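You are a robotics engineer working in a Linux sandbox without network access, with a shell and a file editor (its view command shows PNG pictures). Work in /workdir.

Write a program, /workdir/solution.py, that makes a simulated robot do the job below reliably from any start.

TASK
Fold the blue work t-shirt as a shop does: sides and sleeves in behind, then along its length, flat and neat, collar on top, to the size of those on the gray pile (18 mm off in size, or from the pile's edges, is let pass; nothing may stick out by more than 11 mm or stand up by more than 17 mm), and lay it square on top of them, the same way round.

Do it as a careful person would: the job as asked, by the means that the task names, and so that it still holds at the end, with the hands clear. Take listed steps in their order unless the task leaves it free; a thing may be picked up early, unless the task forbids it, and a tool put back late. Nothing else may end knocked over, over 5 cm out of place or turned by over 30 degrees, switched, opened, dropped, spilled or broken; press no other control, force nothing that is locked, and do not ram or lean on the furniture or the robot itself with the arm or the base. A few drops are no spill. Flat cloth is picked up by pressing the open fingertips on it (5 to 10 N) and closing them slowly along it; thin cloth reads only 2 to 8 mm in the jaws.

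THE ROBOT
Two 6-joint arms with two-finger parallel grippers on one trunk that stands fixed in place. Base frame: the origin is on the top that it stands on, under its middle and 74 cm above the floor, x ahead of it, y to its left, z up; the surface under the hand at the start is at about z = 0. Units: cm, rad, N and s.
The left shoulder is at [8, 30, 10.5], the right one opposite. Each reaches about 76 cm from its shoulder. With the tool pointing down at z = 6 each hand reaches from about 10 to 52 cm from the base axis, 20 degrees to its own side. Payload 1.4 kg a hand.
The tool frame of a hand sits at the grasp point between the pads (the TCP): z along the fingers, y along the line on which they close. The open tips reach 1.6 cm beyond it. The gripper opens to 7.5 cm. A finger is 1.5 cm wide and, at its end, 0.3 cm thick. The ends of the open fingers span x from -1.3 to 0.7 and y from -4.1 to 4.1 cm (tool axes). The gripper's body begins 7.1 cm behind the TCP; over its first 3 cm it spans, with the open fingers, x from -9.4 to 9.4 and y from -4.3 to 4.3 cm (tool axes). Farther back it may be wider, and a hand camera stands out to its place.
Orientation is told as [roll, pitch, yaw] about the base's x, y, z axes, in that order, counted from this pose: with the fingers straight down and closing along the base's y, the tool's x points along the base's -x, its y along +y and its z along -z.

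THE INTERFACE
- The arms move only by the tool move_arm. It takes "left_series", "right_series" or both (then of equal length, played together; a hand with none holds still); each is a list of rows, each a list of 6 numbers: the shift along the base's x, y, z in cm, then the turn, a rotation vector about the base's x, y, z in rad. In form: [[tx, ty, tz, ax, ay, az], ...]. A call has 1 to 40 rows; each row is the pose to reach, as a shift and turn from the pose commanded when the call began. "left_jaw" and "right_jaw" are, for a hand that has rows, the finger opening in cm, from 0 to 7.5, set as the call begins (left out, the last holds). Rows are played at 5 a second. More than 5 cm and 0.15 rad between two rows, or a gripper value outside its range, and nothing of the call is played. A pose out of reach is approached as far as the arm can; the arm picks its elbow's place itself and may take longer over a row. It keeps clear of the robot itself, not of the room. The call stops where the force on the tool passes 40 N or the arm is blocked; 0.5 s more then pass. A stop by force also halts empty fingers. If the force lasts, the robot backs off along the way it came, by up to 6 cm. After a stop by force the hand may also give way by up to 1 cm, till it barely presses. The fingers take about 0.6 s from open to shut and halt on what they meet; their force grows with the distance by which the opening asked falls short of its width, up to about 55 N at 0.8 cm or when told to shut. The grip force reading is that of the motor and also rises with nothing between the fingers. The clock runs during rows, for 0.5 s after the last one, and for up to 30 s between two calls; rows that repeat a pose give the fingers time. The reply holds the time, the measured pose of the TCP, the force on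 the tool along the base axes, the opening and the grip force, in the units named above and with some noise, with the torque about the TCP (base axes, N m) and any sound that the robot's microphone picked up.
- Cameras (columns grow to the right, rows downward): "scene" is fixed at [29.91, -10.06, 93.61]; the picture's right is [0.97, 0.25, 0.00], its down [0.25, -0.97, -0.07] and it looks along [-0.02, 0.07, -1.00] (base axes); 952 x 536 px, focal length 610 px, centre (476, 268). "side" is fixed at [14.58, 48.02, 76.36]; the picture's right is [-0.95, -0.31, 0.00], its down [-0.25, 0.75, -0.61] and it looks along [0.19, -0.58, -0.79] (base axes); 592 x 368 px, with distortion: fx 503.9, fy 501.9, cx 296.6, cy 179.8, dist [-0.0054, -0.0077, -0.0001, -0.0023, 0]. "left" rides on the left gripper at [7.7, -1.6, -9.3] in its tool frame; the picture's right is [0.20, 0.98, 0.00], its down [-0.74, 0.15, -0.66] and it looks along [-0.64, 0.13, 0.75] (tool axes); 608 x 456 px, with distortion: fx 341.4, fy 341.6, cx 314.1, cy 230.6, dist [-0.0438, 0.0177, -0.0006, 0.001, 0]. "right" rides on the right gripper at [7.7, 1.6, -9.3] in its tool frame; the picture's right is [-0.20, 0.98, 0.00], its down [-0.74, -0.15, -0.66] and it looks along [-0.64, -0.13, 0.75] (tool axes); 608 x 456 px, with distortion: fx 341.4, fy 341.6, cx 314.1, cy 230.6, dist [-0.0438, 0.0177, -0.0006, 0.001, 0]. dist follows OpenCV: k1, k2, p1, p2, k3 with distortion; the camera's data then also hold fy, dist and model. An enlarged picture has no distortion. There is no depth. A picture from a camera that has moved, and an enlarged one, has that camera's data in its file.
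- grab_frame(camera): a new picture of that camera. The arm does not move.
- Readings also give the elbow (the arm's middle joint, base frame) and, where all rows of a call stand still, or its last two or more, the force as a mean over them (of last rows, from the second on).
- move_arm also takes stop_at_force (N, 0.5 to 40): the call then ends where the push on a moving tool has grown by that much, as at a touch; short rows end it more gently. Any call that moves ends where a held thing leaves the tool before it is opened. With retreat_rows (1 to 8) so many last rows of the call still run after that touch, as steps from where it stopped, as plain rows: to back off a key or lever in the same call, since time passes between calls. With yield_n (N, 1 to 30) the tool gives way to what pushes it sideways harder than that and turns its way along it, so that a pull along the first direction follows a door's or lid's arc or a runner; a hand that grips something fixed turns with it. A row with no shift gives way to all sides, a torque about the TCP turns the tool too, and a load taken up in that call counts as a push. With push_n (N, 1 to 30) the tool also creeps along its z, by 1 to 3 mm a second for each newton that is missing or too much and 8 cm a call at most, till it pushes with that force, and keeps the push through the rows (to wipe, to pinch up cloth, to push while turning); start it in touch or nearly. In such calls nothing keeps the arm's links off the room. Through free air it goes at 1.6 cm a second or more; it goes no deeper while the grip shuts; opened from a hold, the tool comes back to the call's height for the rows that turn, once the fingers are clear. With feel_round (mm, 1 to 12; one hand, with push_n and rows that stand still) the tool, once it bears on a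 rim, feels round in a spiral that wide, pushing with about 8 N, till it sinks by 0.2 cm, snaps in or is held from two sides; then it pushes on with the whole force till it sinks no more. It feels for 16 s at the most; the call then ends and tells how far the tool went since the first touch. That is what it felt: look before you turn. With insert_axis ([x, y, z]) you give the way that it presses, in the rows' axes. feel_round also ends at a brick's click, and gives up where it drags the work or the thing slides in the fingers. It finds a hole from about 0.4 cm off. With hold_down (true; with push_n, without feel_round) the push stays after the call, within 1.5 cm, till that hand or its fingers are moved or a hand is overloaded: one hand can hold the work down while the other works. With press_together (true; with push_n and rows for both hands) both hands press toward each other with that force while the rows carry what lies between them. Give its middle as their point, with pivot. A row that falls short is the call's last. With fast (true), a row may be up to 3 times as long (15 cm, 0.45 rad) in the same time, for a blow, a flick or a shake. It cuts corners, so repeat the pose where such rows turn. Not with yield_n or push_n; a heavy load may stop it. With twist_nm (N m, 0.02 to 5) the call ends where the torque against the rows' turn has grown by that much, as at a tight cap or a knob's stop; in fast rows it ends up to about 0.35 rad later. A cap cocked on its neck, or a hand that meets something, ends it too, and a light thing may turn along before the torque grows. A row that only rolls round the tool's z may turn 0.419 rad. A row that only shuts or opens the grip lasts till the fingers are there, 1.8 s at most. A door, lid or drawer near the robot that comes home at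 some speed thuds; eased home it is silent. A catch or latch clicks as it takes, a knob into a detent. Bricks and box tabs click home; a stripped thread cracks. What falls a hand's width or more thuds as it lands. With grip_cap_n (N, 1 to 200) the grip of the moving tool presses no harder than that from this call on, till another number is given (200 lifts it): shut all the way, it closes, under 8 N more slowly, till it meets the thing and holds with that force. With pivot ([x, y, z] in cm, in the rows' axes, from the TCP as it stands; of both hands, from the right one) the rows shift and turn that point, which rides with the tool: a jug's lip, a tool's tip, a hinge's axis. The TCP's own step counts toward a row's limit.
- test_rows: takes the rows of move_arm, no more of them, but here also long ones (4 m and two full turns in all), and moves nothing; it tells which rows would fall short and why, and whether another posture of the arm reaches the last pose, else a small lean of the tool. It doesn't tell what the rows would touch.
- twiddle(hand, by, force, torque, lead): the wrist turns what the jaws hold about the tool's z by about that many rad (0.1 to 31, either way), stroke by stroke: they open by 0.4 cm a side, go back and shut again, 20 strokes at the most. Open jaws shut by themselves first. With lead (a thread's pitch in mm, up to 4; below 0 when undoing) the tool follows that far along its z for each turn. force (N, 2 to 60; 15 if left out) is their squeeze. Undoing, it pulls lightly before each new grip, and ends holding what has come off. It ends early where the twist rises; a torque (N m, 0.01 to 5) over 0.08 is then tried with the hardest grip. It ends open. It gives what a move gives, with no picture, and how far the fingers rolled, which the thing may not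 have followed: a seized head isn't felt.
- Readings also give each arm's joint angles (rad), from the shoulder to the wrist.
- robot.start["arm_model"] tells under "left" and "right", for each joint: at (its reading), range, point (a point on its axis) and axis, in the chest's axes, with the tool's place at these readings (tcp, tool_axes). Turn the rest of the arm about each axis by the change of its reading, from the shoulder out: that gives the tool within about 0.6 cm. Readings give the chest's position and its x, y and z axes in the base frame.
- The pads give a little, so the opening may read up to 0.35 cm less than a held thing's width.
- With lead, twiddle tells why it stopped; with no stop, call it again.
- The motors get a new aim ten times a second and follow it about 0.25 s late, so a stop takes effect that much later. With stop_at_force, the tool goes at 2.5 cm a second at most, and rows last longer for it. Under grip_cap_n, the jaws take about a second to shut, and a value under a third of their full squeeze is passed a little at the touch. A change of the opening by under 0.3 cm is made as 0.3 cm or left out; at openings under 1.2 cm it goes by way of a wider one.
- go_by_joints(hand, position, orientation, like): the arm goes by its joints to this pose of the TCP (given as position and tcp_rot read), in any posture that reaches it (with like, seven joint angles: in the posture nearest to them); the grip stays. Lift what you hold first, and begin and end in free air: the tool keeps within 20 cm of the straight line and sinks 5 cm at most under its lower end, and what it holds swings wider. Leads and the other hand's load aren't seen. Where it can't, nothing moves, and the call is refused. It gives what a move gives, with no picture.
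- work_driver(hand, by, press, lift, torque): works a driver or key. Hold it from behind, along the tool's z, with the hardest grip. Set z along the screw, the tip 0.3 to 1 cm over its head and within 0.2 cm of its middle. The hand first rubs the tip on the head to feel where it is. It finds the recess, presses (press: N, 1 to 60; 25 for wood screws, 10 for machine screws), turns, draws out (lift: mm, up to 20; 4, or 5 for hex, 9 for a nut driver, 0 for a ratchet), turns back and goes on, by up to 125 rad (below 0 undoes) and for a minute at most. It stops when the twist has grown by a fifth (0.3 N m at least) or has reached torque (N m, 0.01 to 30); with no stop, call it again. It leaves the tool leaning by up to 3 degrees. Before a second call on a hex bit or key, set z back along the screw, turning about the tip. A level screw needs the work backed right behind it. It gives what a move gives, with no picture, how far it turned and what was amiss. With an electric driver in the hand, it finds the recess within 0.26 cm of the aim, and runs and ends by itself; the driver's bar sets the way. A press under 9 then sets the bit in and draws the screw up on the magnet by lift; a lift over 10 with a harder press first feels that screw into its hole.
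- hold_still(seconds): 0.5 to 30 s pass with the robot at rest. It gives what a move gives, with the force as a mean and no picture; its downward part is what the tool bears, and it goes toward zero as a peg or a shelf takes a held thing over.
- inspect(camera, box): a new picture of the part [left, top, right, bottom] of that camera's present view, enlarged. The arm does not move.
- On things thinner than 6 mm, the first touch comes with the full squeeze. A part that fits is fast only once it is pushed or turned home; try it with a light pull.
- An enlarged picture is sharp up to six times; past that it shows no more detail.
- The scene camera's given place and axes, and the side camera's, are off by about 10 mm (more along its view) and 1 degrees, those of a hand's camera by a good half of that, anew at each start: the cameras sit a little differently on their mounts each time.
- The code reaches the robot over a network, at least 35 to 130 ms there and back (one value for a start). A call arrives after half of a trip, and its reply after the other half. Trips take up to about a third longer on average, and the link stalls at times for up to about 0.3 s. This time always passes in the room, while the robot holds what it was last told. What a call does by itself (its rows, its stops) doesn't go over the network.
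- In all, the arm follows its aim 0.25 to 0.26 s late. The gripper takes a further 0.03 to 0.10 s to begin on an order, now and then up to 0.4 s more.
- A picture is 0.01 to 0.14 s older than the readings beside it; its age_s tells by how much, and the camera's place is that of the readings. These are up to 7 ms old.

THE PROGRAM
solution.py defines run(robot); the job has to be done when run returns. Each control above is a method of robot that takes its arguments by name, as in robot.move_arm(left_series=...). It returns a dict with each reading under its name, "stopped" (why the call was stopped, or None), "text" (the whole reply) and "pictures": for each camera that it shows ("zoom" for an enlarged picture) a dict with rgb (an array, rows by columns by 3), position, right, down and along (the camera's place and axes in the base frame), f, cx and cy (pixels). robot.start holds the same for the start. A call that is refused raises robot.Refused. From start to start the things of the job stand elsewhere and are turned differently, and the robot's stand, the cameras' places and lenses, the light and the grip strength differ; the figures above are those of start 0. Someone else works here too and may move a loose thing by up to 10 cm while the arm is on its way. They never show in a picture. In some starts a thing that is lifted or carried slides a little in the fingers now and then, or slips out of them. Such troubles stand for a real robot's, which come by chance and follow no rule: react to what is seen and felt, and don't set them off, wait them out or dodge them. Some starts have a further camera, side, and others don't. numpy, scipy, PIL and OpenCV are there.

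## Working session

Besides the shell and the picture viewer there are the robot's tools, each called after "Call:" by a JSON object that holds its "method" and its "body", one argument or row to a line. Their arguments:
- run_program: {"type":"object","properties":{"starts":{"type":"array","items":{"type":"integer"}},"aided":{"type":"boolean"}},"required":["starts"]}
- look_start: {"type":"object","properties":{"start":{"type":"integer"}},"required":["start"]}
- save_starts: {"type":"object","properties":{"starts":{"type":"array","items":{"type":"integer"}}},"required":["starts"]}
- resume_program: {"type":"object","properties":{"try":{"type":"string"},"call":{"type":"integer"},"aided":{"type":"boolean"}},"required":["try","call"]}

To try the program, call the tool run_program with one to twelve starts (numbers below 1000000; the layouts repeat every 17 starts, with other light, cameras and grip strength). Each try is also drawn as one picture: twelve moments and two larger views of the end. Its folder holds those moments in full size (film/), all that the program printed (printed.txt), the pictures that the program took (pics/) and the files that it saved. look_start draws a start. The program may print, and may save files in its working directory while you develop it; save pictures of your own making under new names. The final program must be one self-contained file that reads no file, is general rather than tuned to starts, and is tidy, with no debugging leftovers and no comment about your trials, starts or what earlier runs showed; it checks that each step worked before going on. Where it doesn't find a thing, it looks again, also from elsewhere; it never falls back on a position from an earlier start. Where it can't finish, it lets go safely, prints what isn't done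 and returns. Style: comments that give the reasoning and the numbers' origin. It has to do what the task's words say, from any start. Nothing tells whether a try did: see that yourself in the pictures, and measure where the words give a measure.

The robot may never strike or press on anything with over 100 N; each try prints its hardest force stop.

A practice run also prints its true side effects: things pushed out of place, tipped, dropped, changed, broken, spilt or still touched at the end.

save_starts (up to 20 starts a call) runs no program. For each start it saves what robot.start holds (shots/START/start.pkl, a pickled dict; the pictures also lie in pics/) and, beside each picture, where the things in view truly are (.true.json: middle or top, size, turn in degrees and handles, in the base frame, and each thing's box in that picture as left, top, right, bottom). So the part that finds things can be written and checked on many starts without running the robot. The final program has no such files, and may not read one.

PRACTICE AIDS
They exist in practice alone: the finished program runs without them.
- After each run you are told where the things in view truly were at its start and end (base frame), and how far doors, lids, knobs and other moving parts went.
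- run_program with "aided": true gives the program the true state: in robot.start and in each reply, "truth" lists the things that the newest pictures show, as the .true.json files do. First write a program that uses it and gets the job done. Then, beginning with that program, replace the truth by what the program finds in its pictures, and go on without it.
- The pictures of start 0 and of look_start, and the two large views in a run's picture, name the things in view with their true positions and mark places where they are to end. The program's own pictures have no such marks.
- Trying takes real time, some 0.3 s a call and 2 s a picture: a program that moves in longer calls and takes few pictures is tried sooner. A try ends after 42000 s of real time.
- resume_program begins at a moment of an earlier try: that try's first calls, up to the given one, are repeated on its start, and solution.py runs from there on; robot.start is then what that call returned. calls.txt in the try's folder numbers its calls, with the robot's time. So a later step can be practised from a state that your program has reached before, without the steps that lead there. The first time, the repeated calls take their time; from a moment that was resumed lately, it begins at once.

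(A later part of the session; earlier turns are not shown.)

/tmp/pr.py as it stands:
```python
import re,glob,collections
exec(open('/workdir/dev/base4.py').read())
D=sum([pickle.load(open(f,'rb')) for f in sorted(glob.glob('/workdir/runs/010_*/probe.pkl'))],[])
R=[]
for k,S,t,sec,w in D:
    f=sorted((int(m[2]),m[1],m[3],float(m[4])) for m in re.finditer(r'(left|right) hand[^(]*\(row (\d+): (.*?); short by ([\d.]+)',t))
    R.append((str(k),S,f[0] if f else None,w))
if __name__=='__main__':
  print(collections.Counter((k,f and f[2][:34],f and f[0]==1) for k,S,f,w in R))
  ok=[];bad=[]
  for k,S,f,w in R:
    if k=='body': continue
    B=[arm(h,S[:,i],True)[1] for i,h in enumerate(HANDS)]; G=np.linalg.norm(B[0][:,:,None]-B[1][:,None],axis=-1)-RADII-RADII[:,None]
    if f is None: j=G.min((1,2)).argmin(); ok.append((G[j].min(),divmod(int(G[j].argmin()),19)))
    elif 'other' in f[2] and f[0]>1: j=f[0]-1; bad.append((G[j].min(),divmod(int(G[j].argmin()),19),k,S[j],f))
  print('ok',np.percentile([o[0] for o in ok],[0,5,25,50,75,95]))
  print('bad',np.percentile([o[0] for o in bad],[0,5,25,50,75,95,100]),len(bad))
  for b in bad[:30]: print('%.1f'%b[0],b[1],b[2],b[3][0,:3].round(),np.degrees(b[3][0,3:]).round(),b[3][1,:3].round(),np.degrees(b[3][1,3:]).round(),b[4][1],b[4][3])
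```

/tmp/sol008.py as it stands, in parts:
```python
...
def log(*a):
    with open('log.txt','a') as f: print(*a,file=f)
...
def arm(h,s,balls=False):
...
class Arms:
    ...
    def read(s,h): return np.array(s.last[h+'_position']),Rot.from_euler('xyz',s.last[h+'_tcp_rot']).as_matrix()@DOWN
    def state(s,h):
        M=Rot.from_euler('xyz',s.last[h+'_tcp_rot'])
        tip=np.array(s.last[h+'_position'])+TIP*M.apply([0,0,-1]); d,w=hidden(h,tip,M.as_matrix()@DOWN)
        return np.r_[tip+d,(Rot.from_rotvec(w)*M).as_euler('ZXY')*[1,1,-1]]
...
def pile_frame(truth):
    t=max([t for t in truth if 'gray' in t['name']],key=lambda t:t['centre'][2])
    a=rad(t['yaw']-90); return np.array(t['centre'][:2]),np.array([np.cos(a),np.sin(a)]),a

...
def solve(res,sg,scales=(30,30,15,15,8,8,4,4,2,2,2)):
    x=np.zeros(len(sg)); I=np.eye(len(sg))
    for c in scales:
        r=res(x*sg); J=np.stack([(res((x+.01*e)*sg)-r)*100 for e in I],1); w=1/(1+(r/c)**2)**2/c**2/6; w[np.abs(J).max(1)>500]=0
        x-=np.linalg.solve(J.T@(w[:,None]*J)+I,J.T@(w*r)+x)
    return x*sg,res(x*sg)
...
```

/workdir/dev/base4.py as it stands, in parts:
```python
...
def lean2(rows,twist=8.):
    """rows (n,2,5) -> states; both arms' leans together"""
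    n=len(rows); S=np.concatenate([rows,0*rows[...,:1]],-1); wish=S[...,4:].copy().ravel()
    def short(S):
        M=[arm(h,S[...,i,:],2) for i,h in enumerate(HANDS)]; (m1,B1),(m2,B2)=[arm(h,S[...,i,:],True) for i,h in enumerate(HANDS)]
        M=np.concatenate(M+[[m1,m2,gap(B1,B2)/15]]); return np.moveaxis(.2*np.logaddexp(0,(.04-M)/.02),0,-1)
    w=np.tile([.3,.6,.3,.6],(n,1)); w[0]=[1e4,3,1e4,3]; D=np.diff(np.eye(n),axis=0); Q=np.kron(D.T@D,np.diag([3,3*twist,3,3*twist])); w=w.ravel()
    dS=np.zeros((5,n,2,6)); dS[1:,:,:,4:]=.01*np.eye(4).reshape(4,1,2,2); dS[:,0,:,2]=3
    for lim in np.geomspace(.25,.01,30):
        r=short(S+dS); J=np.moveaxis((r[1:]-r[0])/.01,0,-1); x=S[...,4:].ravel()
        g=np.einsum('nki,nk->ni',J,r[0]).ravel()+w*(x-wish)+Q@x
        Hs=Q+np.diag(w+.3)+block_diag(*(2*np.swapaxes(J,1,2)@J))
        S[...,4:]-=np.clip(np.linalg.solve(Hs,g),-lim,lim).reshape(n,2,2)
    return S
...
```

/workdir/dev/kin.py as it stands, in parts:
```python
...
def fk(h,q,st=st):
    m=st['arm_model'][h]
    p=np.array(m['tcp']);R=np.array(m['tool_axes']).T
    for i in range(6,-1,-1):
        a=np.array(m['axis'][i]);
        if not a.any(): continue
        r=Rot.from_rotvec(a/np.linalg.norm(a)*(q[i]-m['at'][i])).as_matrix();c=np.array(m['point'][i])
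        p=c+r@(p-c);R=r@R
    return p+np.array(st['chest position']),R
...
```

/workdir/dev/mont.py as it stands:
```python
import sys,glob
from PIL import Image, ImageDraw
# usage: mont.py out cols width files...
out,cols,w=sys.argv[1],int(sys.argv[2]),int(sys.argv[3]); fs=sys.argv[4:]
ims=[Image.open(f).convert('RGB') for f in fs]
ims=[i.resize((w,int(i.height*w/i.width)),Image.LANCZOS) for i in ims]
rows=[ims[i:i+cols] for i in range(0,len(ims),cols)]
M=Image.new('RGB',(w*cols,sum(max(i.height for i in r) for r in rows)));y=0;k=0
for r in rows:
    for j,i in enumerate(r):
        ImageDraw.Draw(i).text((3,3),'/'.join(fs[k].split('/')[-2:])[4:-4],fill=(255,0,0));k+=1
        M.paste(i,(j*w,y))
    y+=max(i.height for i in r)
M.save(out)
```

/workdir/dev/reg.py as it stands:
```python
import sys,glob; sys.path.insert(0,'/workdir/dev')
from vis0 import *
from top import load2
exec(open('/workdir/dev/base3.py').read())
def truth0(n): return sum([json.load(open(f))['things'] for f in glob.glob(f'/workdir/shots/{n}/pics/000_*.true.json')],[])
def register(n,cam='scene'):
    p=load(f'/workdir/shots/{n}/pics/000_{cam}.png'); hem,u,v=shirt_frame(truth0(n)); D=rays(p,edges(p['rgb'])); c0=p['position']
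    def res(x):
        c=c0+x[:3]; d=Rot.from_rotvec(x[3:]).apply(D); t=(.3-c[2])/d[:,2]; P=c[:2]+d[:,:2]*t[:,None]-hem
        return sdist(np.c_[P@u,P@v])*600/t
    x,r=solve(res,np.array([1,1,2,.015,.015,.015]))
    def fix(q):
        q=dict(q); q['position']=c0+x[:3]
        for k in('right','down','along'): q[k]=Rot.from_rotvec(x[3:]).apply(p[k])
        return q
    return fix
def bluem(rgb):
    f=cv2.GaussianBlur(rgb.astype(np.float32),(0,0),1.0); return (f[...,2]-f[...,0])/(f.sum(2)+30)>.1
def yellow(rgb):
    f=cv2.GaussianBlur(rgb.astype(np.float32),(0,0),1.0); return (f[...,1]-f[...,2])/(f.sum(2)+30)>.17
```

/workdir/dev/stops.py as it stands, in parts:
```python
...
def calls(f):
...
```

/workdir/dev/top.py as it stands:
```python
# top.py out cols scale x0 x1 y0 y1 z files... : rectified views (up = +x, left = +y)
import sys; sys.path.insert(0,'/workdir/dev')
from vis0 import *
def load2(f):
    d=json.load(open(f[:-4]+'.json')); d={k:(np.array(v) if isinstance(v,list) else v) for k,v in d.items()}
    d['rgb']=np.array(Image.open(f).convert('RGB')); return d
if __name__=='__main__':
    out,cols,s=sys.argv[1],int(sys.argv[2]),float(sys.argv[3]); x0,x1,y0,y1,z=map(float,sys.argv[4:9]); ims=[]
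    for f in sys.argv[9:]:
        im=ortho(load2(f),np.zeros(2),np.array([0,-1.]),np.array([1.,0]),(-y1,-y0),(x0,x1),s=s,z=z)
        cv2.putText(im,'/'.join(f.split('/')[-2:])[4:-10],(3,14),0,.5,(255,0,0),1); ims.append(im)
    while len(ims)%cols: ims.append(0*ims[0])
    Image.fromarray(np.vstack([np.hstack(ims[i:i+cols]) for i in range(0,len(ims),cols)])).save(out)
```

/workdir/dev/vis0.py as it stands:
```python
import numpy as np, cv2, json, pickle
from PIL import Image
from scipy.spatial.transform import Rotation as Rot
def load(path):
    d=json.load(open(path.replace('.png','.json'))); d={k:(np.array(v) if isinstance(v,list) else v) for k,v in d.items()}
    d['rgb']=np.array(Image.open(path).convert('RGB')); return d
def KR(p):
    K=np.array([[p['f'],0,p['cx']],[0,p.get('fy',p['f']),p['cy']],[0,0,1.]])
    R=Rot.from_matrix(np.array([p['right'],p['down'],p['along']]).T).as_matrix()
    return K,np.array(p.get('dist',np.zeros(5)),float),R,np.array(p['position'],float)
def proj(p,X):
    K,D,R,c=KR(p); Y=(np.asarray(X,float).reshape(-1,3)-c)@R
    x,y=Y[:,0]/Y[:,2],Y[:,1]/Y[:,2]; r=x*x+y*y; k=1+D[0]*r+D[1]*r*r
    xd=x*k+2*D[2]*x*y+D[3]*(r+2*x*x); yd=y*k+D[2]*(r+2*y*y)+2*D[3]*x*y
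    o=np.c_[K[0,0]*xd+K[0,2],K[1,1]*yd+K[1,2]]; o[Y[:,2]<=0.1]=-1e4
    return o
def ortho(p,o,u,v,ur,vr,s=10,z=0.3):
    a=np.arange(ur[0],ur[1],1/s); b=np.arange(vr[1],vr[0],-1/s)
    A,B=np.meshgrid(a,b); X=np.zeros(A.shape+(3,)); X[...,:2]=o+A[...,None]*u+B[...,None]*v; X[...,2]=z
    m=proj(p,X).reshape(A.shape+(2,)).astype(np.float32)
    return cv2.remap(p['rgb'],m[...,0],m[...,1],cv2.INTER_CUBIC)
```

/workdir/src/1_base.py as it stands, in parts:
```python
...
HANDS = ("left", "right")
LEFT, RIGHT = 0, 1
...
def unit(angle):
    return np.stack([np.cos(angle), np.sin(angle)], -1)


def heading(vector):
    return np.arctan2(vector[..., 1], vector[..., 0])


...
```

View /tmp/a.png

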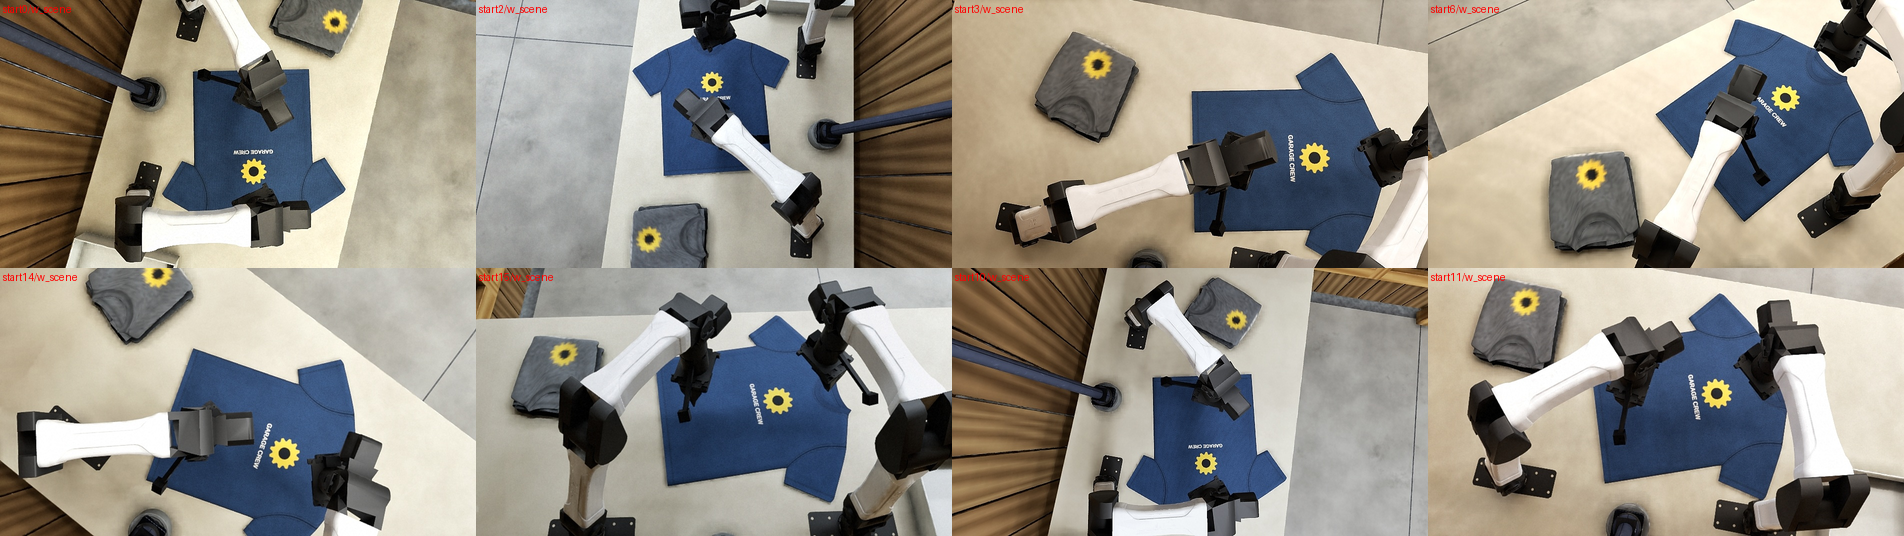

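```bash
cd /workdir; cat > src/2_arm.py <<'E'
# ---------------------------------------------------------------- the arms
# A hand's state is (x, y, z, yaw, tilt, lean).  x, y, z is the point between the fingertips.
# A pinch raises a ridge of cloth in the direction yaw; the hand's camera is on the other side.
# tilt points the fingers to the left of the ridge, lean points them along it.

TIP = 1.7                                     # shut fingertips beyond the TCP
DOWN = np.diag([-1.0, 1.0, -1.0])             # the tool's axes at roll = pitch = yaw = 0
# Lengths and ranges are those of robot.start["arm_model"].
FEET = np.array([[6.0, 30.0], [6.0, -30.0]])  # the upright first axes
SHOULDER = np.array([2.0, 10.5])              # outward from that axis, and up
UPPER_ARM, FOREARM, FOREARM_CRANK, WRIST_LINK = 26.4, 25.22, 0.2403, 7.4
WRIST = np.array([-4.4, 0.0, -16.5])          # where the last two axes meet, in the tool's axes
# Balls (x, y, z, radius) that cover the right gripper, in its tool's axes; the left is mirrored.
HAND_BALLS = np.array([
    [-4.4, 0, -16.5, 4.2], [-4.4, 0, -12, 3.6], [-5.5, 0, -8.2, 4], [-2, 0, -8.2, 4],  # body
    [8.6, 1.7, -10.4, 2.2], [3.5, 1, -11, 1.5],                                        # camera
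    [-7.3, 3.2, -6.7, 2.3], [-7.3, -3.2, -6.7, 2.3], [-3.6, 3, -4.2, 2.2], [-3.6, -3, -4.2, 2.2],
    [-0.7, 2.5, -1, 1.8], [-0.7, -2.5, -1, 1.8]])                                      # fingers
RADII = np.r_[HAND_BALLS[:, 3], 4.3, [4.5] * 6]  # then the wrist's motor and the two long links
CAMERA_BALL = 4
ELBOW_X = -5.5      # keeps the elbow within the table's back edge, where there is a wall


def tool_axes(state):
    """The tool's x, y and z as columns."""
    (cy, ct, cl), (sy, st, sl) = (np.moveaxis(f(state[..., 3:]), -1, 0) for f in (np.cos, np.sin))
    ridge = np.stack([cy, sy, 0 * cy], -1)
    closing = np.stack([-sy * ct, cy * ct, st], -1)
    down = np.stack([-sy * st, cy * st, -ct], -1)
    cl, sl = cl[..., None], sl[..., None]
    return np.stack([down * sl - ridge * cl, closing, down * cl + ridge * sl], -1)


def slack_turn(hand, tip, frame, slack):
    """Rotation vector from the read to the true hand, about the fingertips.

    slack is the play of the three wrist joints, whose axes go round with the arm.
    """
    out = unit(heading(tip[..., :2] - FEET[hand]))
    side = np.stack([-out[..., 1], out[..., 0], 0 * out[..., 0]], -1)
    fingers = frame[..., 2]
    return slack[0] * np.cross(fingers, side) + slack[1] * side + slack[2] * fingers


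def command(hand, state, slack):
    """TCP and axes to ask for, so that the hand truly takes the state."""
    frame = tool_axes(state)
    turn = -slack_turn(hand, state[..., :3], frame, slack)
    frame = Rotation.from_rotvec(turn.reshape(-1, 3)).as_matrix().reshape(frame.shape) @ frame
    return state[..., :3] - TIP * frame[..., 2], frame


def arm_shape(hand, state, slack):
    """Margins to the joints' ends (rad, or dm of reach), the balls, and points up the upper arm."""
    tcp, frame = command(hand, state, slack)
    wrist = tcp + frame @ WRIST
    away = wrist[..., :2] - FEET[hand]
    out, across = unit(heading(away)), unit(heading(away) + np.pi / 2)
    outward, sideways = ((d[..., None] * frame[..., :2, :]).sum(-2) for d in (out, across))
    pitch = np.arctan2(outward[..., 2], -frame[..., 2, 2])
    roll = np.arctan2(sideways[..., 0], sideways[..., 1])

    # Shoulder, elbow and wrist bend in one upright plane: (outward, up) from the shoulder.
    hub = np.stack([np.linalg.norm(away, axis=-1), wrist[..., 2]], -1) - SHOULDER
    bend = hub + WRIST_LINK * unit(np.pi / 2 + pitch)
    spare = UPPER_ARM + FOREARM - np.linalg.norm(bend, axis=-1)
    span = UPPER_ARM + FOREARM - np.maximum(spare, 1e-6)

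    def corner(a, b, opposite):
        return np.arccos(np.clip((a * a + b * b - opposite ** 2) / (2 * a * b), -1, 1))

    def in_room(points):
        points = np.stack(points, -2) + SHOULDER
        return np.concatenate([FEET[hand] + points[..., :1] * out[..., None, :], points[..., 1:]], -1)

    upper = heading(bend) + corner(UPPER_ARM, span, FOREARM)
    fore = upper - np.pi + corner(UPPER_ARM, FOREARM, span) - FOREARM_CRANK
    elbow = UPPER_ARM * unit(upper)
    crank = elbow + FOREARM * np.sin(FOREARM_CRANK) * unit(fore + np.pi / 2)
    gripper = HAND_BALLS[:, :3] * [1, 2 * hand - 1, 1] - [0, 0, TIP]
    balls = np.concatenate([
        state[..., None, :3] + gripper @ np.swapaxes(tool_axes(state), -1, -2),
        in_room([hub + 7.3 * unit(pitch), 0.7 * elbow, elbow]
                + [crank + k * (bend - crank) for k in (0.25, 0.5, 0.75, 1)])], -2)
    joints = [spare / 10, 1.535 - abs(np.pi / 2 - pitch + fore), 2.055 - abs(roll),
              (in_room([elbow, crank])[..., 0].min(-1) - ELBOW_X) / 20]
    return joints, balls, in_room([0 * elbow - [2, 6]] + [k * elbow for k in np.linspace(0, 1, 7)])


def distances(a, b):
    squares = (a * a).sum(-1)[..., None] + (b * b).sum(-1)[..., None, :] - 2 * a @ np.swapaxes(b, -1, -2)
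    return np.sqrt(np.maximum(squares, 0))


def margins(states, slack):
    """How far states (..., both hands, 6) are from each limit; 0.05 is about 3 degrees or 1 cm.

    The robot ends a call where it comes too near itself.  test_rows shows that it wants about
    7.5 cm between a hand and its own upper arm, 8 cm to the post at the origin, and 14 cm from a
    wrist to the other upper arm.  It doesn't allow for the hands' cameras; the balls do.
    """
    shapes = [arm_shape(hand, states[..., hand, :], slack[hand]) for hand in (LEFT, RIGHT)]
    found, count = [], len(HAND_BALLS)
    for hand, (joints, balls, upper_arm) in enumerate(shapes):
        under = np.minimum(states[..., hand, 2], 6)
        found += joints + [
            ((distances(balls[..., :count, :], upper_arm).min(-1) - RADII[:count]).min(-1) - 7.5) / 20,
            ((np.linalg.norm(balls[..., :2], axis=-1) - RADII).min(-1) - 8) / 20,
            (distances(balls[..., :3, :], shapes[1 - hand][2]).min((-1, -2)) - 14) / 40,
            (balls[..., CAMERA_BALL, 2] - under - 2.5) / 10]
    between = distances(shapes[LEFT][1], shapes[RIGHT][1]) - RADII - RADII[:, None]
    return np.stack(found + [between.min((-1, -2)) / 20], -1)


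def settle(rows, stiffness, slack):
    """Change yaw, tilt and lean of the rows (n, both hands, 6) as little as keeps all margins.

    stiffness is the cost of changing each angle.  Changes are also kept smooth from row to row.
    """
    rows = np.array(rows, float)
    count = len(rows)
    wish = rows[..., 3:].ravel().copy()
    stiffness = np.broadcast_to(stiffness, (count, 2, 3)).ravel()
    steps = np.diff(np.eye(count), axis=0)
    cost = np.kron(steps.T @ steps, np.diag([10.0, 3.0, 20.0] * 2)) + np.diag(stiffness)
    probes = np.zeros((7, 1, 2, 6))
    probes[1:, ..., 3:] = 0.01 * np.eye(6).reshape(6, 1, 2, 3)
    for largest in np.geomspace(0.25, 0.01, 30):
        lack = 0.2 * np.logaddexp(0, (0.04 - margins(rows + probes, slack)) / 0.02)
        slope = np.moveaxis((lack[1:] - lack[0]) / 0.01, 0, -1)
        gradient = np.einsum("nki,nk->ni", slope, lack[0]).ravel() + cost @ (rows[..., 3:].ravel() - wish)
        curve = cost + block_diag(*(2 * np.swapaxes(slope, 1, 2) @ slope + 0.3 * np.eye(6)))
        change = np.clip(np.linalg.solve(curve, gradient), -largest, largest)
        rows[..., 3:] -= change.reshape(count, 2, 3)
        if abs(change).max() < 0.003:
            break
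    return rows


def paced(way, step, turn=0.085):
    """Rows through the way's states, about step cm or turn rad apart, eased at both ends."""
    way = np.asarray(way, float)
    legs = np.diff(way, axis=0)
    lengths = np.maximum(np.linalg.norm(legs[..., :3], axis=-1) / step,
                         np.linalg.norm(legs[..., 3:], axis=-1) / turn).max(1)
    marks = np.r_[0, np.cumsum(lengths + 1e-6)]
    shares = np.ones(int(np.ceil(marks[-1])) + (marks[-1] > 1))
    shares[[0, -1]] = 0.5
    at = np.r_[0, np.cumsum(shares)] / shares.sum() * marks[-1]
    columns = [np.interp(at, marks, column) for column in way.reshape(len(way), -1).T]
    return np.stack(columns, 1).reshape(-1, 2, 6)


E
cat > /tmp/q.py <<'E'
import sys,time; sys.path.insert(0,'/tmp'); sys.path.insert(0,'/workdir/dev')
import pr,stops
exec(open('/workdir/src/1_base.py').read()+open('/workdir/src/2_arm.py').read())
Z=np.zeros((2,3)); S=pr.R[4][1]
for i in (0,1):
    j,b,u=arm_shape(i,S[:,i],Z[i]); B=pr.arm(HANDS[i],S[:,i],True)[1]; M=pr.arm(HANDS[i],S[:,i],2)
    print(abs(b[:,:13]-B[:,6:]).max(),abs(b[:,13:]-B[:,:6]).max(),abs(np.array(j)-M[[0,3,5,6]]).max())
import collections; C=collections.defaultdict(list)
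for k,S,f,w in pr.R:
    if f and f[0]>2: C[k,f[2][:30],k=='s' and S[-1,0,1]>0].append(margins(S[f[0]-2],Z).min())
for k,v in C.items(): print(k,len(v),np.percentile(v,[10,50,90,97,100]))
for r in '007_start4 008_start11 008_start2 008_start1 008_start7 008_start8 008_start16'.split():
    for c in stops.calls(f'/workdir/runs/{r}/log.txt'):
        if 'leant' in c['text'] or c['tag'] in('c leg2',): m=margins(np.array([c['S'][h] for h in HANDS]),Z); print(r,c['tag'],m[[6,14,16]])
t=time.time(); settle(S,1.,Z); print(time.time()-t)
E
python3 /tmp/q.py
```

```text
7.105427357601002e-15 0.0016547626667673399 1.4432899320127035e-15
7.105427357601002e-15 0.0016188880043870313 8.881784197001252e-16
('body', "the arm would meet the robot's", False) 199 [-0.25 -0.16 -0.05 -0.01  0.1 ]
('s', 'the arm would meet the other a', np.False_) 209 [-0.15 -0.07 -0.01  0.01  0.06]
('body', 'joint 4 at its end (1 is at th', False) 71 [-0.28 -0.11  0.    0.01  0.03]
('s', 'the arm would meet the other a', np.True_) 94 [-0.12 -0.07  0.01  0.04  0.07]
('s', 'joint 4 at its end (1 is at th', np.True_) 13 [-0.17 -0.06 -0.03 -0.03 -0.03]
('w', 'the arm would meet the other a', False) 25 [-0.15 -0.1  -0.05 -0.05 -0.05]
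('s', "the arm would meet the robot's", np.False_) 31 [-0.12 -0.03  0.    0.04  0.07]
('s', "the arm can't take that pose f", np.False_) 8 [-0.08 -0.06 -0.04 -0.03 -0.03]
('w', 'joint 4 at its end (1 is at th', False) 12 [-0.18 -0.1  -0.03 -0.03 -0.03]
('s', 'joint 4 at its end (1 is at th', np.False_) 23 [-0.14 -0.09 -0.05 -0.04 -0.02]
('body', 'joint 1, 4 at its end (1 is at', False) 1 [-0.18 -0.18 -0.18 -0.18 -0.18]
('s', "the arm would meet the robot's", np.True_) 3 [-0.   -0.    0.01  0.01  0.01]
('w', "the arm can't take that pose f", False) 4 [-0.17 -0.08 -0.03 -0.02 -0.02]
('s', "the arm can't take that pose f", np.True_) 3 [-0.04 -0.04 -0.04 -0.04 -0.03]
('body', 'joint 6 at its end (1 is at th', False) 1 [-0.41 -0.41 -0.41 -0.41 -0.41]
('body', 'the arm would meet the other a', False) 1 [0.12 0.12 0.12 0.12 0.12]
007_start4 c leg2 [0.89 0.07 0.04]
007_start4 c park [0.89 0.07 0.13]
008_start11 c leg2 [0.86 0.11 0.14]
008_start11 d above [ 0.62  0.38 -0.1 ]
008_start11 d close [ 0.62  0.38 -0.11]
008_start2 c leg1 [0.87 0.12 0.13]
008_start2 c leg2 [0.86 0.13 0.14]
008_start1 c leg2 [ 0.76  0.13 -0.02]
008_start7 c leg2 [0.81 0.08 0.08]
008_start8 c leg2 [0.71 0.06 0.  ]
008_start16 c leg2 [ 0.65 -0.04  0.04]
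0.03659558296203613
```

```bash
cd /workdir; cat > /tmp/q.py <<'E'
import sys,time,json,glob; sys.path.insert(0,'/tmp'); sys.path.insert(0,'/workdir/dev')
import stops
exec(open('/workdir/src/1_base.py').read()+open('/workdir/src/2_arm.py').read())
for r in '007_start4 008_start11 008_start2 008_start1 008_start7 008_start8 008_start16'.split():
    Z=np.array([json.load(open(f'/workdir/runs/{r}/c1_{h}.json'))['err'][3:] for h in HANDS]); print(r,np.degrees(Z).ravel())
    for c in stops.calls(f'/workdir/runs/{r}/log.txt'):
        if 'leant' in c['text'] or c['tag'] in('c leg2',) or (c['tag']=='c leg0' and '16' in r):
            S=np.array([c['S'][h] for h in HANDS]); m=margins(S,Z); sh=[arm_shape(i,S[i],Z[i]) for i in (0,1)]; D=distances(sh[0][1],sh[1][1])-RADII-RADII[:,None]
            print('  ',c['tag'],c['text'][10:30],m[[6,14,16]],divmod(int(D.argmin()),19),'motor-upper',distances(sh[1][1][[12,18]],sh[0][2]).min(1),'R',sh[1][1][12].round(),sh[1][1][18].round(),'L',sh[0][1][14].round(),sh[0][1][18].round())
E
python3 /tmp/q.py | tr -s ' '; python3 dev/mont.py /tmp/a.png 2 900 runs/008_start{2,11}/c4_{scene,side}.jpg
```

```text
007_start4 [ 2.03 1.7 5.12 0.22 -4.02 3.31]
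 c leg2 [0.83 0.09 0.04] (4, 6) motor-upper [12.79 15.77] R [29. 23. 22.] [25. 14. 27.] L [22. 29. 33.] [47. 27. 27.]
 c park right forearm leant [0.82 0.09 0.07] (4, 12) motor-upper [11.7 16.3] R [28. 21. 28.] [25. 13. 34.] L [22. 29. 33.] [47. 28. 34.]
008_start11 [ 0.6 5.46 0.26 1.55 -3.28 -2.14]
 c leg2 left forearm leant [0.82 0.14 0.11] (4, 12) motor-upper [13.2 19.4] R [27. 16. 31.] [24. 9. 38.] L [21. 27. 34.] [45. 23. 34.]
 d above left forearm leant [ 0.58 0.38 -0.01] (12, 6) motor-upper [29.91 34.46] R [27. 16. 32.] [24. 8. 38.] L [-2. 34. 35.] [20. 23. 30.]
 d close left forearm leant [ 0.58 0.38 -0.02] (12, 6) motor-upper [29.92 34.51] R [27. 16. 32.] [24. 8. 38.] L [-2. 34. 35.] [20. 23. 30.]
008_start2 [ 2.45 2.31 -0.07 -1.58 -3.77 -1.91]
 c leg1 right forearm leant [0.81 0.13 0.13] (4, 6) motor-upper [14.04 21.02] R [28. 16. 34.] [24. 8. 40.] L [21. 28. 34.] [46. 24. 35.]
 c leg2 right forearm leant [0.8 0.14 0.14] (4, 6) motor-upper [14.33 20.73] R [29. 16. 33.] [25. 8. 39.] L [21. 28. 34.] [46. 24. 35.]
008_start1 [ 2.13 -3.49 -0.59 0.15 -0.42 -0.54]
 c leg2 [ 0.75 0.11 -0.02] (4, 6) motor-upper [12.7 19.34] R [24. 15. 32.] [21. 7. 39.] L [18. 26. 35.] [42. 18. 35.]
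008_start7 [ 1.25 1.3 -1.83 -0.68 -0. 3.4 ]
 c leg2 [0.8 0.08 0.08] (4, 6) motor-upper [11.6 18. ] R [25. 18. 32.] [22. 10. 38.] L [19. 28. 34.] [44. 23. 34.]
008_start8 [-1.05 1.86 -2.74 2.19 1.68 -0.67]
 c leg2 ps so far: 1', 'stop [0.75 0.07 0. ] (4, 6) motor-upper [11.74 18.2 ] R [26. 18. 33.] [23. 10. 39.] L [19. 27. 34.] [44. 22. 36.]
008_start16 [-1.12 -1.3 -0.79 -3.12 4.68 -0.46]
 c leg0 [0.68 0.53 0.06] (4, 6) motor-upper [37.58 41.07] R [ 30. -23. 35.] [ 22. -25. 41.] L [23. 12. 24.] [39. -4. 34.]
 c leg2 [ 0.71 -0.04 0.04] (4, 2) motor-upper [10.77 12.37] R [24. 24. 22.] [22. 17. 28.] L [19. 28. 34.] [43. 25. 27.]
```

View /tmp/a.png

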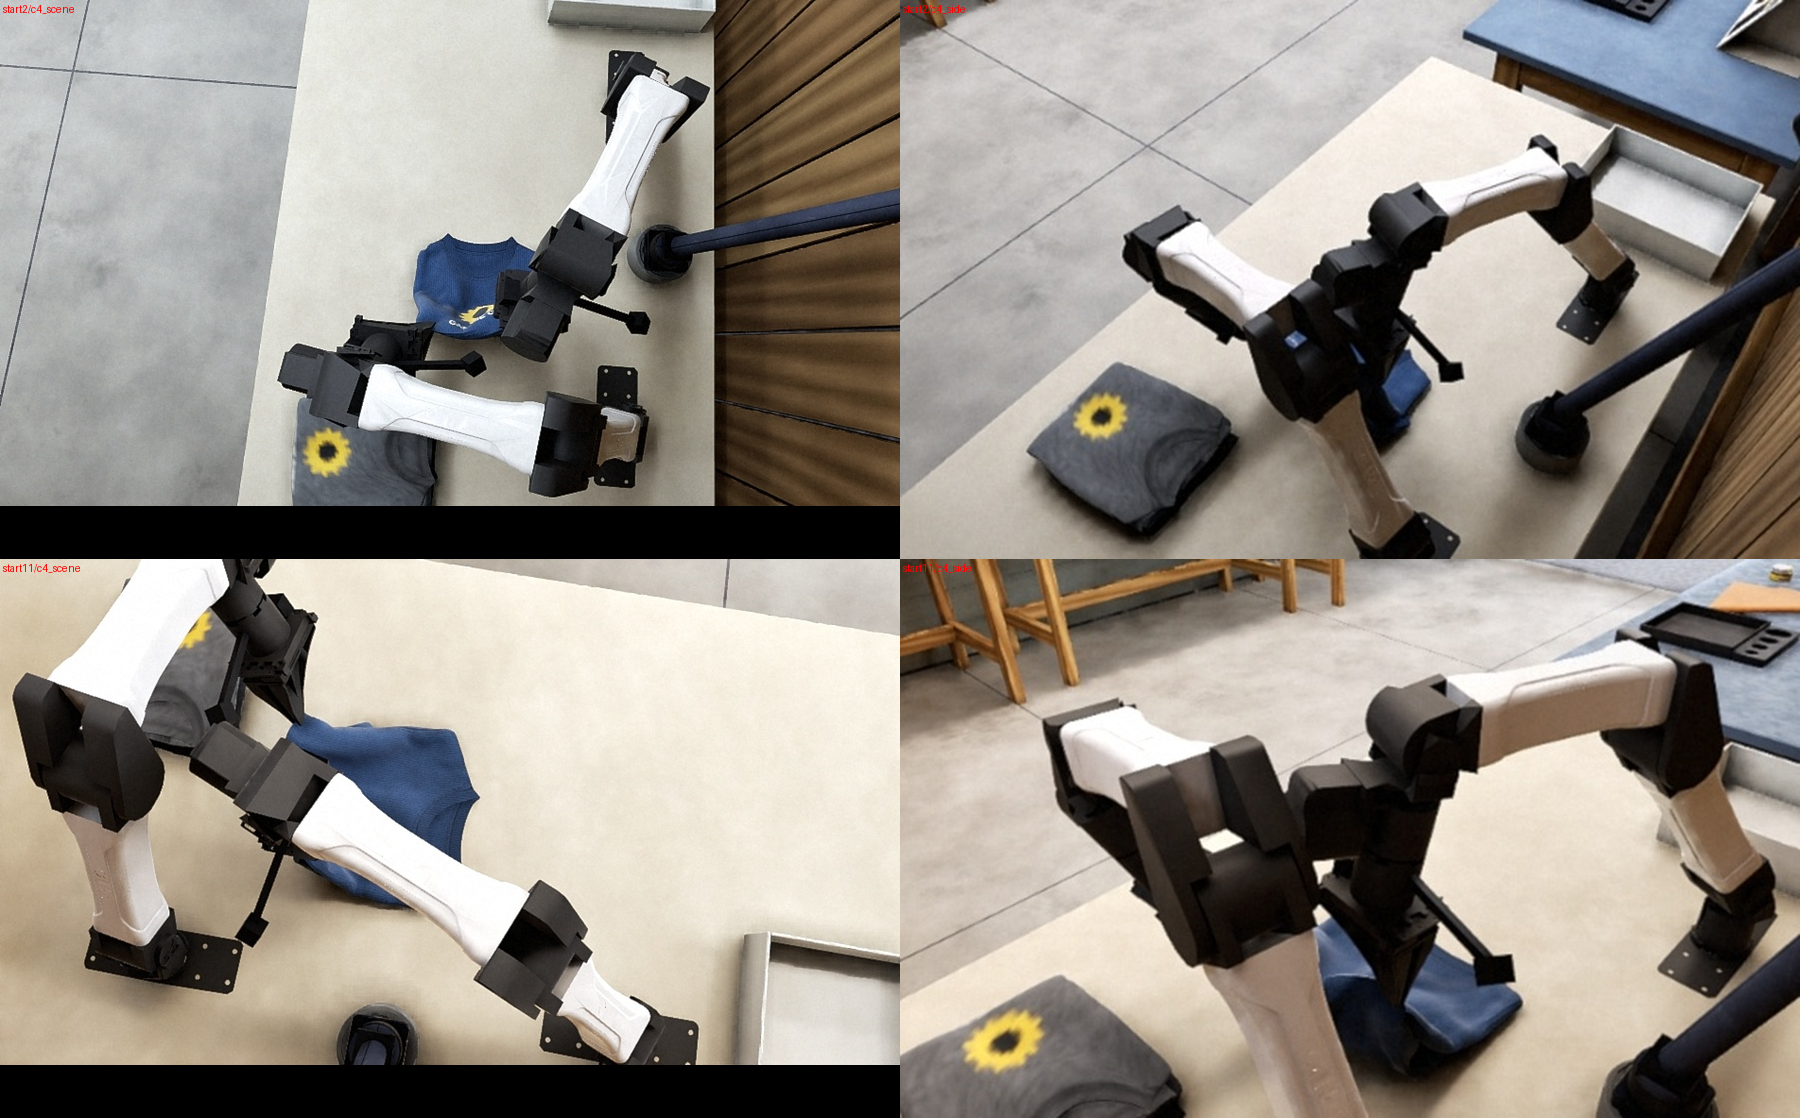

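```bash
cd /workdir; python3 - <<'E'
s=open('src/2_arm.py').read()
s=s.replace("(distances(balls[..., :3, :], shapes[1 - hand][2]).min((-1, -2)) - 14) / 40","(distances(balls[..., WRIST_BALLS, :], shapes[1 - hand][2]).min((-1, -2)) - 15) / 40")
s=s.replace("CAMERA_BALL = 4\n","CAMERA_BALL, WRIST_BALLS = 4, [0, 1, 2, 12]\n").replace("and 14 cm from a","and 15 cm from a")
open('src/2_arm.py','w').write(s)
E
cat > /tmp/q.py <<'E'
import sys,glob; sys.path.insert(0,'/workdir/dev')
from stops import *
for f in sorted(glob.glob('/workdir/runs/00[78]*/log.txt')):
    C=calls(f); print(f[14:-8],*[f"{c['tag'][0]}{c['tag'][-1]} {c['w'].get('left')},{c['w'].get('right')}" for c in C if c['tag'] in('a close','a leg1','b close','b leg1','c close','d close')])
E
python3 /tmp/q.py; sed -n 1,60p runs/008_start1/log.txt | grep -v "TRUTH\|PILE" | cut -c1-135 | sed 's/ stopped=None//' | tr -s ' ' | head -44
```

```text
007_start0 ae 0.37,0.37 a1 0.37,0.37 be 0.35,0.37 b1 0.35,0.35 ce 0.46,0.46
007_start1 ae 0.42,0.39 a1 0.42,0.36 be 0.36,0.34 b1 0.34,0.34 ce 0.47,0.34 de 0.55,None
007_start10 ae 0.39,0.39 a1 0.39,0.39 be 0.37,0.35 b1 0.35,0.35 ce 0.69,0.55 de 0.64,None
007_start12 ae 0.42,0.44 a1 0.42,0.42 be 0.34,0.34 b1 0.34,0.34 ce 0.65,0.47 de 0.68,None
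007_start13 ae 0.39,0.39 a1 0.39,0.39 be 0.42,0.36 b1 0.42,0.36 ce 0.51,0.54 de 0.69,None
007_start16 ae 0.42,0.38 a1 0.38,0.35 be 0.38,0.35 b1 0.38,0.35 ce 0.49,0.53 de 0.35,None
007_start2 ae 0.39,0.39 a1 0.39,0.39 be 0.35,0.35 b1 0.35,0.35 ce 0.47,0.43
007_start4 ae 0.41,0.38 a1 0.41,0.36 be 0.36,0.36 b1 0.35,0.35 ce 0.56,0.5 de 0.71,None
007_start5 ae 0.3,0.3 a1 0.3,0.3 be 0.33,0.36 b1 0.33,0.36 ce 0.51,0.51
007_start7 ae 0.41,0.38 a1 0.41,0.38 be 0.36,0.36 b1 0.36,0.34 ce 0.36,0.48 de 0.84,None
007_start8 ae 0.32,0.32 a1 0.32,0.32 be 0.29,0.29 b1 0.29,0.29 ce 0.65,0.42 de 0.8,None
007_start9 ae 0.32,0.32 a1 0.3,0.32 be 0.36,0.36 b1 0.36,0.36 ce 0.64,0.6
008_start0 ae 0.35,0.35 a1 0.35,0.35 be 0.32,0.3 b1 0.3,0.3 ce 0.0,0.28
008_start1 ae 0.31,0.36 a1 0.31,0.36 be 0.34,0.31 b1 0.34,0.31 ce 0.62,0.57 de 0.91,None
008_start10 ae 0.32,0.32 a1 0.3,0.32 be 0.32,0.3 b1 0.32,0.3 ce 0.21,0.0 de 0.51,None
008_start11 ae 0.34,0.34 a1 0.31,0.34 be 0.28,0.31 b1 0.28,0.31 ce 0.5,0.5 de 0.0,None
008_start14 ae 0.31,0.31 a1 0.31,0.31 be 0.28,0.28 b1 0.28,0.28 ce 0.0,0.25
008_start15 ae 0.3,0.34 a1 0.3,0.34 be 0.3,0.34 b1 0.3,0.34 ce 3.61,3.8
008_start16 ae 0.32,0.35 a1 0.32,0.32 be 0.32,0.38 b1 0.32,0.38 ce 0.7,0.63 de 0.66,None
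008_start2 ae 0.31,0.35 a1 0.31,0.35 be 0.35,0.35 b1 0.31,0.35 ce 0.66,0.23 de 0.51,None
008_start3 ae 0.34,0.36 a1 0.34,0.36 be 0.31,0.29 b1 0.29,0.29 ce 0.17,0.55 de 0.43,None
008_start6 ae 0.32,0.36 a1 0.32,0.36 be 0.31,0.31 b1 0.31,0.31 ce 0.65,0.0 de 3.4,None
008_start7 ae 0.29,0.36 a1 0.29,0.36 be 0.31,0.29 b1 0.29,0.29 ce 0.65,0.46 de 0.65,None
008_start8 ae 0.29,0.34 a1 0.27,0.34 be 0.29,0.29 b1 0.29,0.27 ce 0.71,0.5 de 0.63,None
{'half': (10.0, 10.1, 10.6), 'hemv': 4.0, 'high': False, 'open': 4.0, 'tilt': 30, 'w': 8.4, 'open2': 6.0, 'mid': (28.3, -1), 'f': 94, '
view left [25.39 57.01 19.23] [-40. 38. 22.] cam [13.07 59.93 23.99] ok 1.0 dist 41.0
[1] t=4.1 real=11
 left [25.28 56.98 19.32] [-40. 38. 22.] err [-0.11 -0.02 0.09] [-0. 0.2 -0.5] F [0.7, -1.3, -0.4] w 0.0 g 42.1
 right [ 29.9 -51.81 13.91] [40. 0. -0.] err [-0.1 0.19 -0.09] [-0.2 0.2 0. ] F [-1.0, 0.9, -0.4] w 0.0 g 42.2
[6] t=8.8 real=30
 left [24.67 5.57 12.93] [-6. -0. 0.] err [-0.34 0.47 -0.07] [-0.2 -0.4 0.1] F [-2.7, 4.4, -3.1] w 0.0 g 42.2
 right [ 33.53 -23.75 12.88] [43. 0. 0.] err [-0.15 -0.1 -0.12] [-0.3 0.2 0.1] F [-3.6, -0.9, -1.8] w 0.0 g 41.9
[10] t=11.3 real=42
 left [27.54 10.06 12.93] [-41. 0. -0.] err [ 0.02 -0.11 -0.07] [ 0.4 0. -0.3] F [-1.8, 0.9, -0.6] w 0.0 g 42.4
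 right [ 37.84 -20.2 12.99] [78. -0. 0.] err [ 0.07 -0.06 -0.01] [-0.5 -0.3 0.3] F [-3.6, -1.2, -1.7] w 0.0 g 42.1
ERR left [ 0.35 -0.19 -0.13] [ 2.13 -3.49 -0.59] [-0.59 -0.38 0.53] 0.9888888888888889
ERR right [-0.08 -0.42 0.04] [ 0.15 -0.42 -0.54] [ 0.73 -0.23 -0.18] 0.9812206572769953
 PLAN L 0.07@28:3 R 0.07@14:3 gap 16.7@8 n 29 [[[0, 0], [0, 0]], [[-12, 0], [-6, 0]], [[-12, 6], [0, -6]]]
[13] a above t=13.9 real=52
 left [36.17 15.24 3.45] [-71. 0. -0.] err [-0.18 -0.02 0.15] [ 0.1 0.1 -0.2] F [-5.1, 1.8, -1.6] w 4.0 g 0.1
 right [ 49.23 -23.29 3.39] [109. 0. 0.] err [-0.29 0.06 0.09] [-0. 0. 0.1] F [2.8, 0.3, 0.1] w 4.0 g 0.1
[14] a touch t=15.1 real=76
 left [36.31 15.1 0.11] [-71. 0. -0.] err [-0.05 -0.16 0.51] [ 0. 0.3 -0. ] F [0.3, -0.3, 5.9] w 4.0 g 0.1
 right [ 49.42 -23.29 0.08] [109. -0. -0.] err [-0.1 0.06 0.48] [ 0.1 -0.4 -0. ] F [-1.7, 0.2, 2.7] w 4.0 g 0.1
[15] a press t=16.0 real=131
 left [36.33 15.13 0.1 ] [-71. 0. -0.] err [-0.03 -0.13 1.27] [ 0.1 0.3 -0. ] F [0.9, -0.7, 6.3] w 4.0 g 0.0
 right [ 49.47 -23.3 -0.01] [109. -1. -0.] err [-0.05 0.06 1.57] [ 0. -0.5 -0.2] F [2.6, 2.5, 8.5] w 4.0 g 0.0
[18] a close t=19.2 real=376
 left [36.51 15.1 0.11] [-71. 1. 0.] err [ 0.16 -0.17 1.27] [0. 0.8 0.3] F [-1.3, -0.3, 5.6] w 0.31 g 35.8
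 right [ 49.71 -23.33 0.02] [109. -1. -1.] err [0.19 0.03 1.6 ] [ 0. -1.2 -0.5] F [-3.0, 0.9, 5.1] w 0.36 g 35.7
[21] a leg0 t=22.9 real=655
 left [27.46 10.9 9.12] [-72. -12. 0.] err [ 0.42 -0.06 -0.08] [-0.4 0.3 0.2] F [2.5, -1.2, 0.6] w 0.31 g 36.0
 right [ 35.19 -27.96 17.16] [109. -6. 0.] err [-0.12 0.2 -0.14] [0. 0.2 0.1] F [1.7, 0.9, 0.2] w 0.36 g 35.6
[23] a leg1 t=26.4 real=892
 left [44.3 17.16 1.57] [-71. -12. 7.] err [-0.13 -0.45 0.07] [-0.1 -0.5 0.6] F [-4.3, 0.6, -1.2] w 0.31 g 35.7
 right [ 52.52 -22.34 1.03] [109. 1. -6.] err [ 0.16 0.05 -0.47] [-0.1 0.5 0.4] F [6.5, 2.4, 0.4] w 0.36 g 35.5
[25] a open t=27.6 real=948
 left [44.46 17.2 1.5 ] [-71. -12. 7.] err [ 0.03 -0.41 -0. ] [-0.1 -0. 0.7] F [0.3, -0.9, 0.1] w 3.51 g 0.0
 right [ 52.51 -22.37 0.99] [109. 1. -6.] err [ 0.15 0.02 -0.51] [-0.1 0.5 0.4] F [2.4, 0.5, 0.2] w 3.46 g 0.0
slide [[ -6.9 5.18]
 [-12.58 4.46]]
 PLAN L 0.22@37:7 R 0.06@33:6 gap 9.2@37 n 38 [[[0, 0], [0, 0]], [[14, 0], [-16, 0]], [[30, 0], [-30, 0]], [[30, 0], [-30, 0]]]
[28] b above t=29.8 real=1014
 left [26.97 13.44 3.48] [-78. -0. -0.] err [0.18 0.04 0.18] [-0.3 -0.4 -0.1] F [3.3, -2.4, 0.7] w 4.0 g 0.1
 right [ 34.68 -26.77 3.35] [103. 0. -0.] err [-0.03 -0.15 0.05] [ 0.6 0.1 -0.5] F [3.2, 2.0, 1.3] w 3.95 g 0.1
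[29] b touch t=31.0 real=1036
 left [26.83 13.3 0.23] [-78. -0. 0.] err [ 0.04 -0.1 0.63] [-0.2 -0.2 0.3] F [0.3, -0.4, 3.1] w 4.0 g 0.0
 right [ 34.83 -26.77 0.04] [102. -0. -0.] err [ 0.12 -0.15 0.44] [ 0.2 -0.3 -0.2] F [0.3, 0.6, 5.4] w 3.95 g 0.0
```

```bash
cd /workdir; cat > /tmp/q.py <<'E'
import sys; sys.path.insert(0,'/workdir/dev')
from reg import *
ims=[]
for r,tag in (('008_start3','b2'),('008_start6','b2'),('008_start1','c2'),('008_start10','c2'),('008_start8','c2'),('007_start12','b2'),('008_start2','c2'),('008_start15','b2')):
    n=r.split('start')[1]; p=register(n)(load2(f'/workdir/runs/{r}/{tag}_scene.jpg')); pc,d,pa=pile_frame(list(p['truth']))
    im=ortho(p,pc,unit(pa-np.pi/2),d,(-15,15),(-16,16),s=15,z=3.3); im=np.clip(255*(im/255.)**.6,0,255).astype(np.uint8)
    g=ortho(p,pc,unit(pa-np.pi/2),d,(-15,15),(-16,16),s=15,z=4); m=np.argwhere(yellow(g)); print(n,np.degrees(pa),16-m[:,0].mean()/15,15-m[:,1].mean()/15,len(m)/225)
    cv2.rectangle(im,(int(4.25*15),int(3.8*15)),(int(25.75*15),int(28.2*15)),(255,0,0)); ims.append(im)
Image.fromarray(np.vstack([np.hstack(ims[:4]),np.hstack(ims[4:])])).save('/tmp/a.png')
E
rm /tmp/a.png; python3 /tmp/q.py
```

```text
3 -14.0 5.822952367464476 -0.6556672803663322 31.38222222222222
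6 -21.0 5.769913258983889 -0.7376059479553909 29.88888888888889Traceback (most recent call last):
  File "/tmp/q.py", line 5, in <module>
    n=r.split('start')[1]; p=register(n)(load2(f'/workdir/runs/{r}/{tag}_scene.jpg')); pc,d,pa=pile_frame(list(p['truth']))
                                                                                               ~~~~~~~~~~^^^^^^^^^^^^^^^^^^
  File "<string>", line 192, in pile_frame
ValueError: max() iterable argument is empty
```

View /tmp/a.png

```text
The path /tmp/a.png does not exist. Please provide a valid path.
```

```bash
cd /workdir; sed -i "s/pile_frame(list(p\['truth'\]))/pile_frame(truth0(n))/; s/'c2'/'b0'/g; s/'b0'/'b2'/g" /tmp/q.py; python3 /tmp/q.py
```

```text
3 -14.0 5.822952367464476 -0.6556672803663322 31.38222222222222
6 -21.0 5.769913258983889 -0.7376059479553909 29.88888888888889
1 19.0 5.3947834585547625 -0.7458310426974535 24.253333333333334
10 -22.0 6.031369303762551 -0.8474235904225988 26.85333333333333
8 28.0 5.68355674709562 -0.5294608281203441 29.84
12 14.999999999999998 5.643944580277099 -0.5675848954088565 27.266666666666666
2 7.0 5.724218579234973 -0.6135737704918025 27.11111111111111
15 -5.0 5.65653169438419 -0.8106772716317199 24.586666666666666
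```

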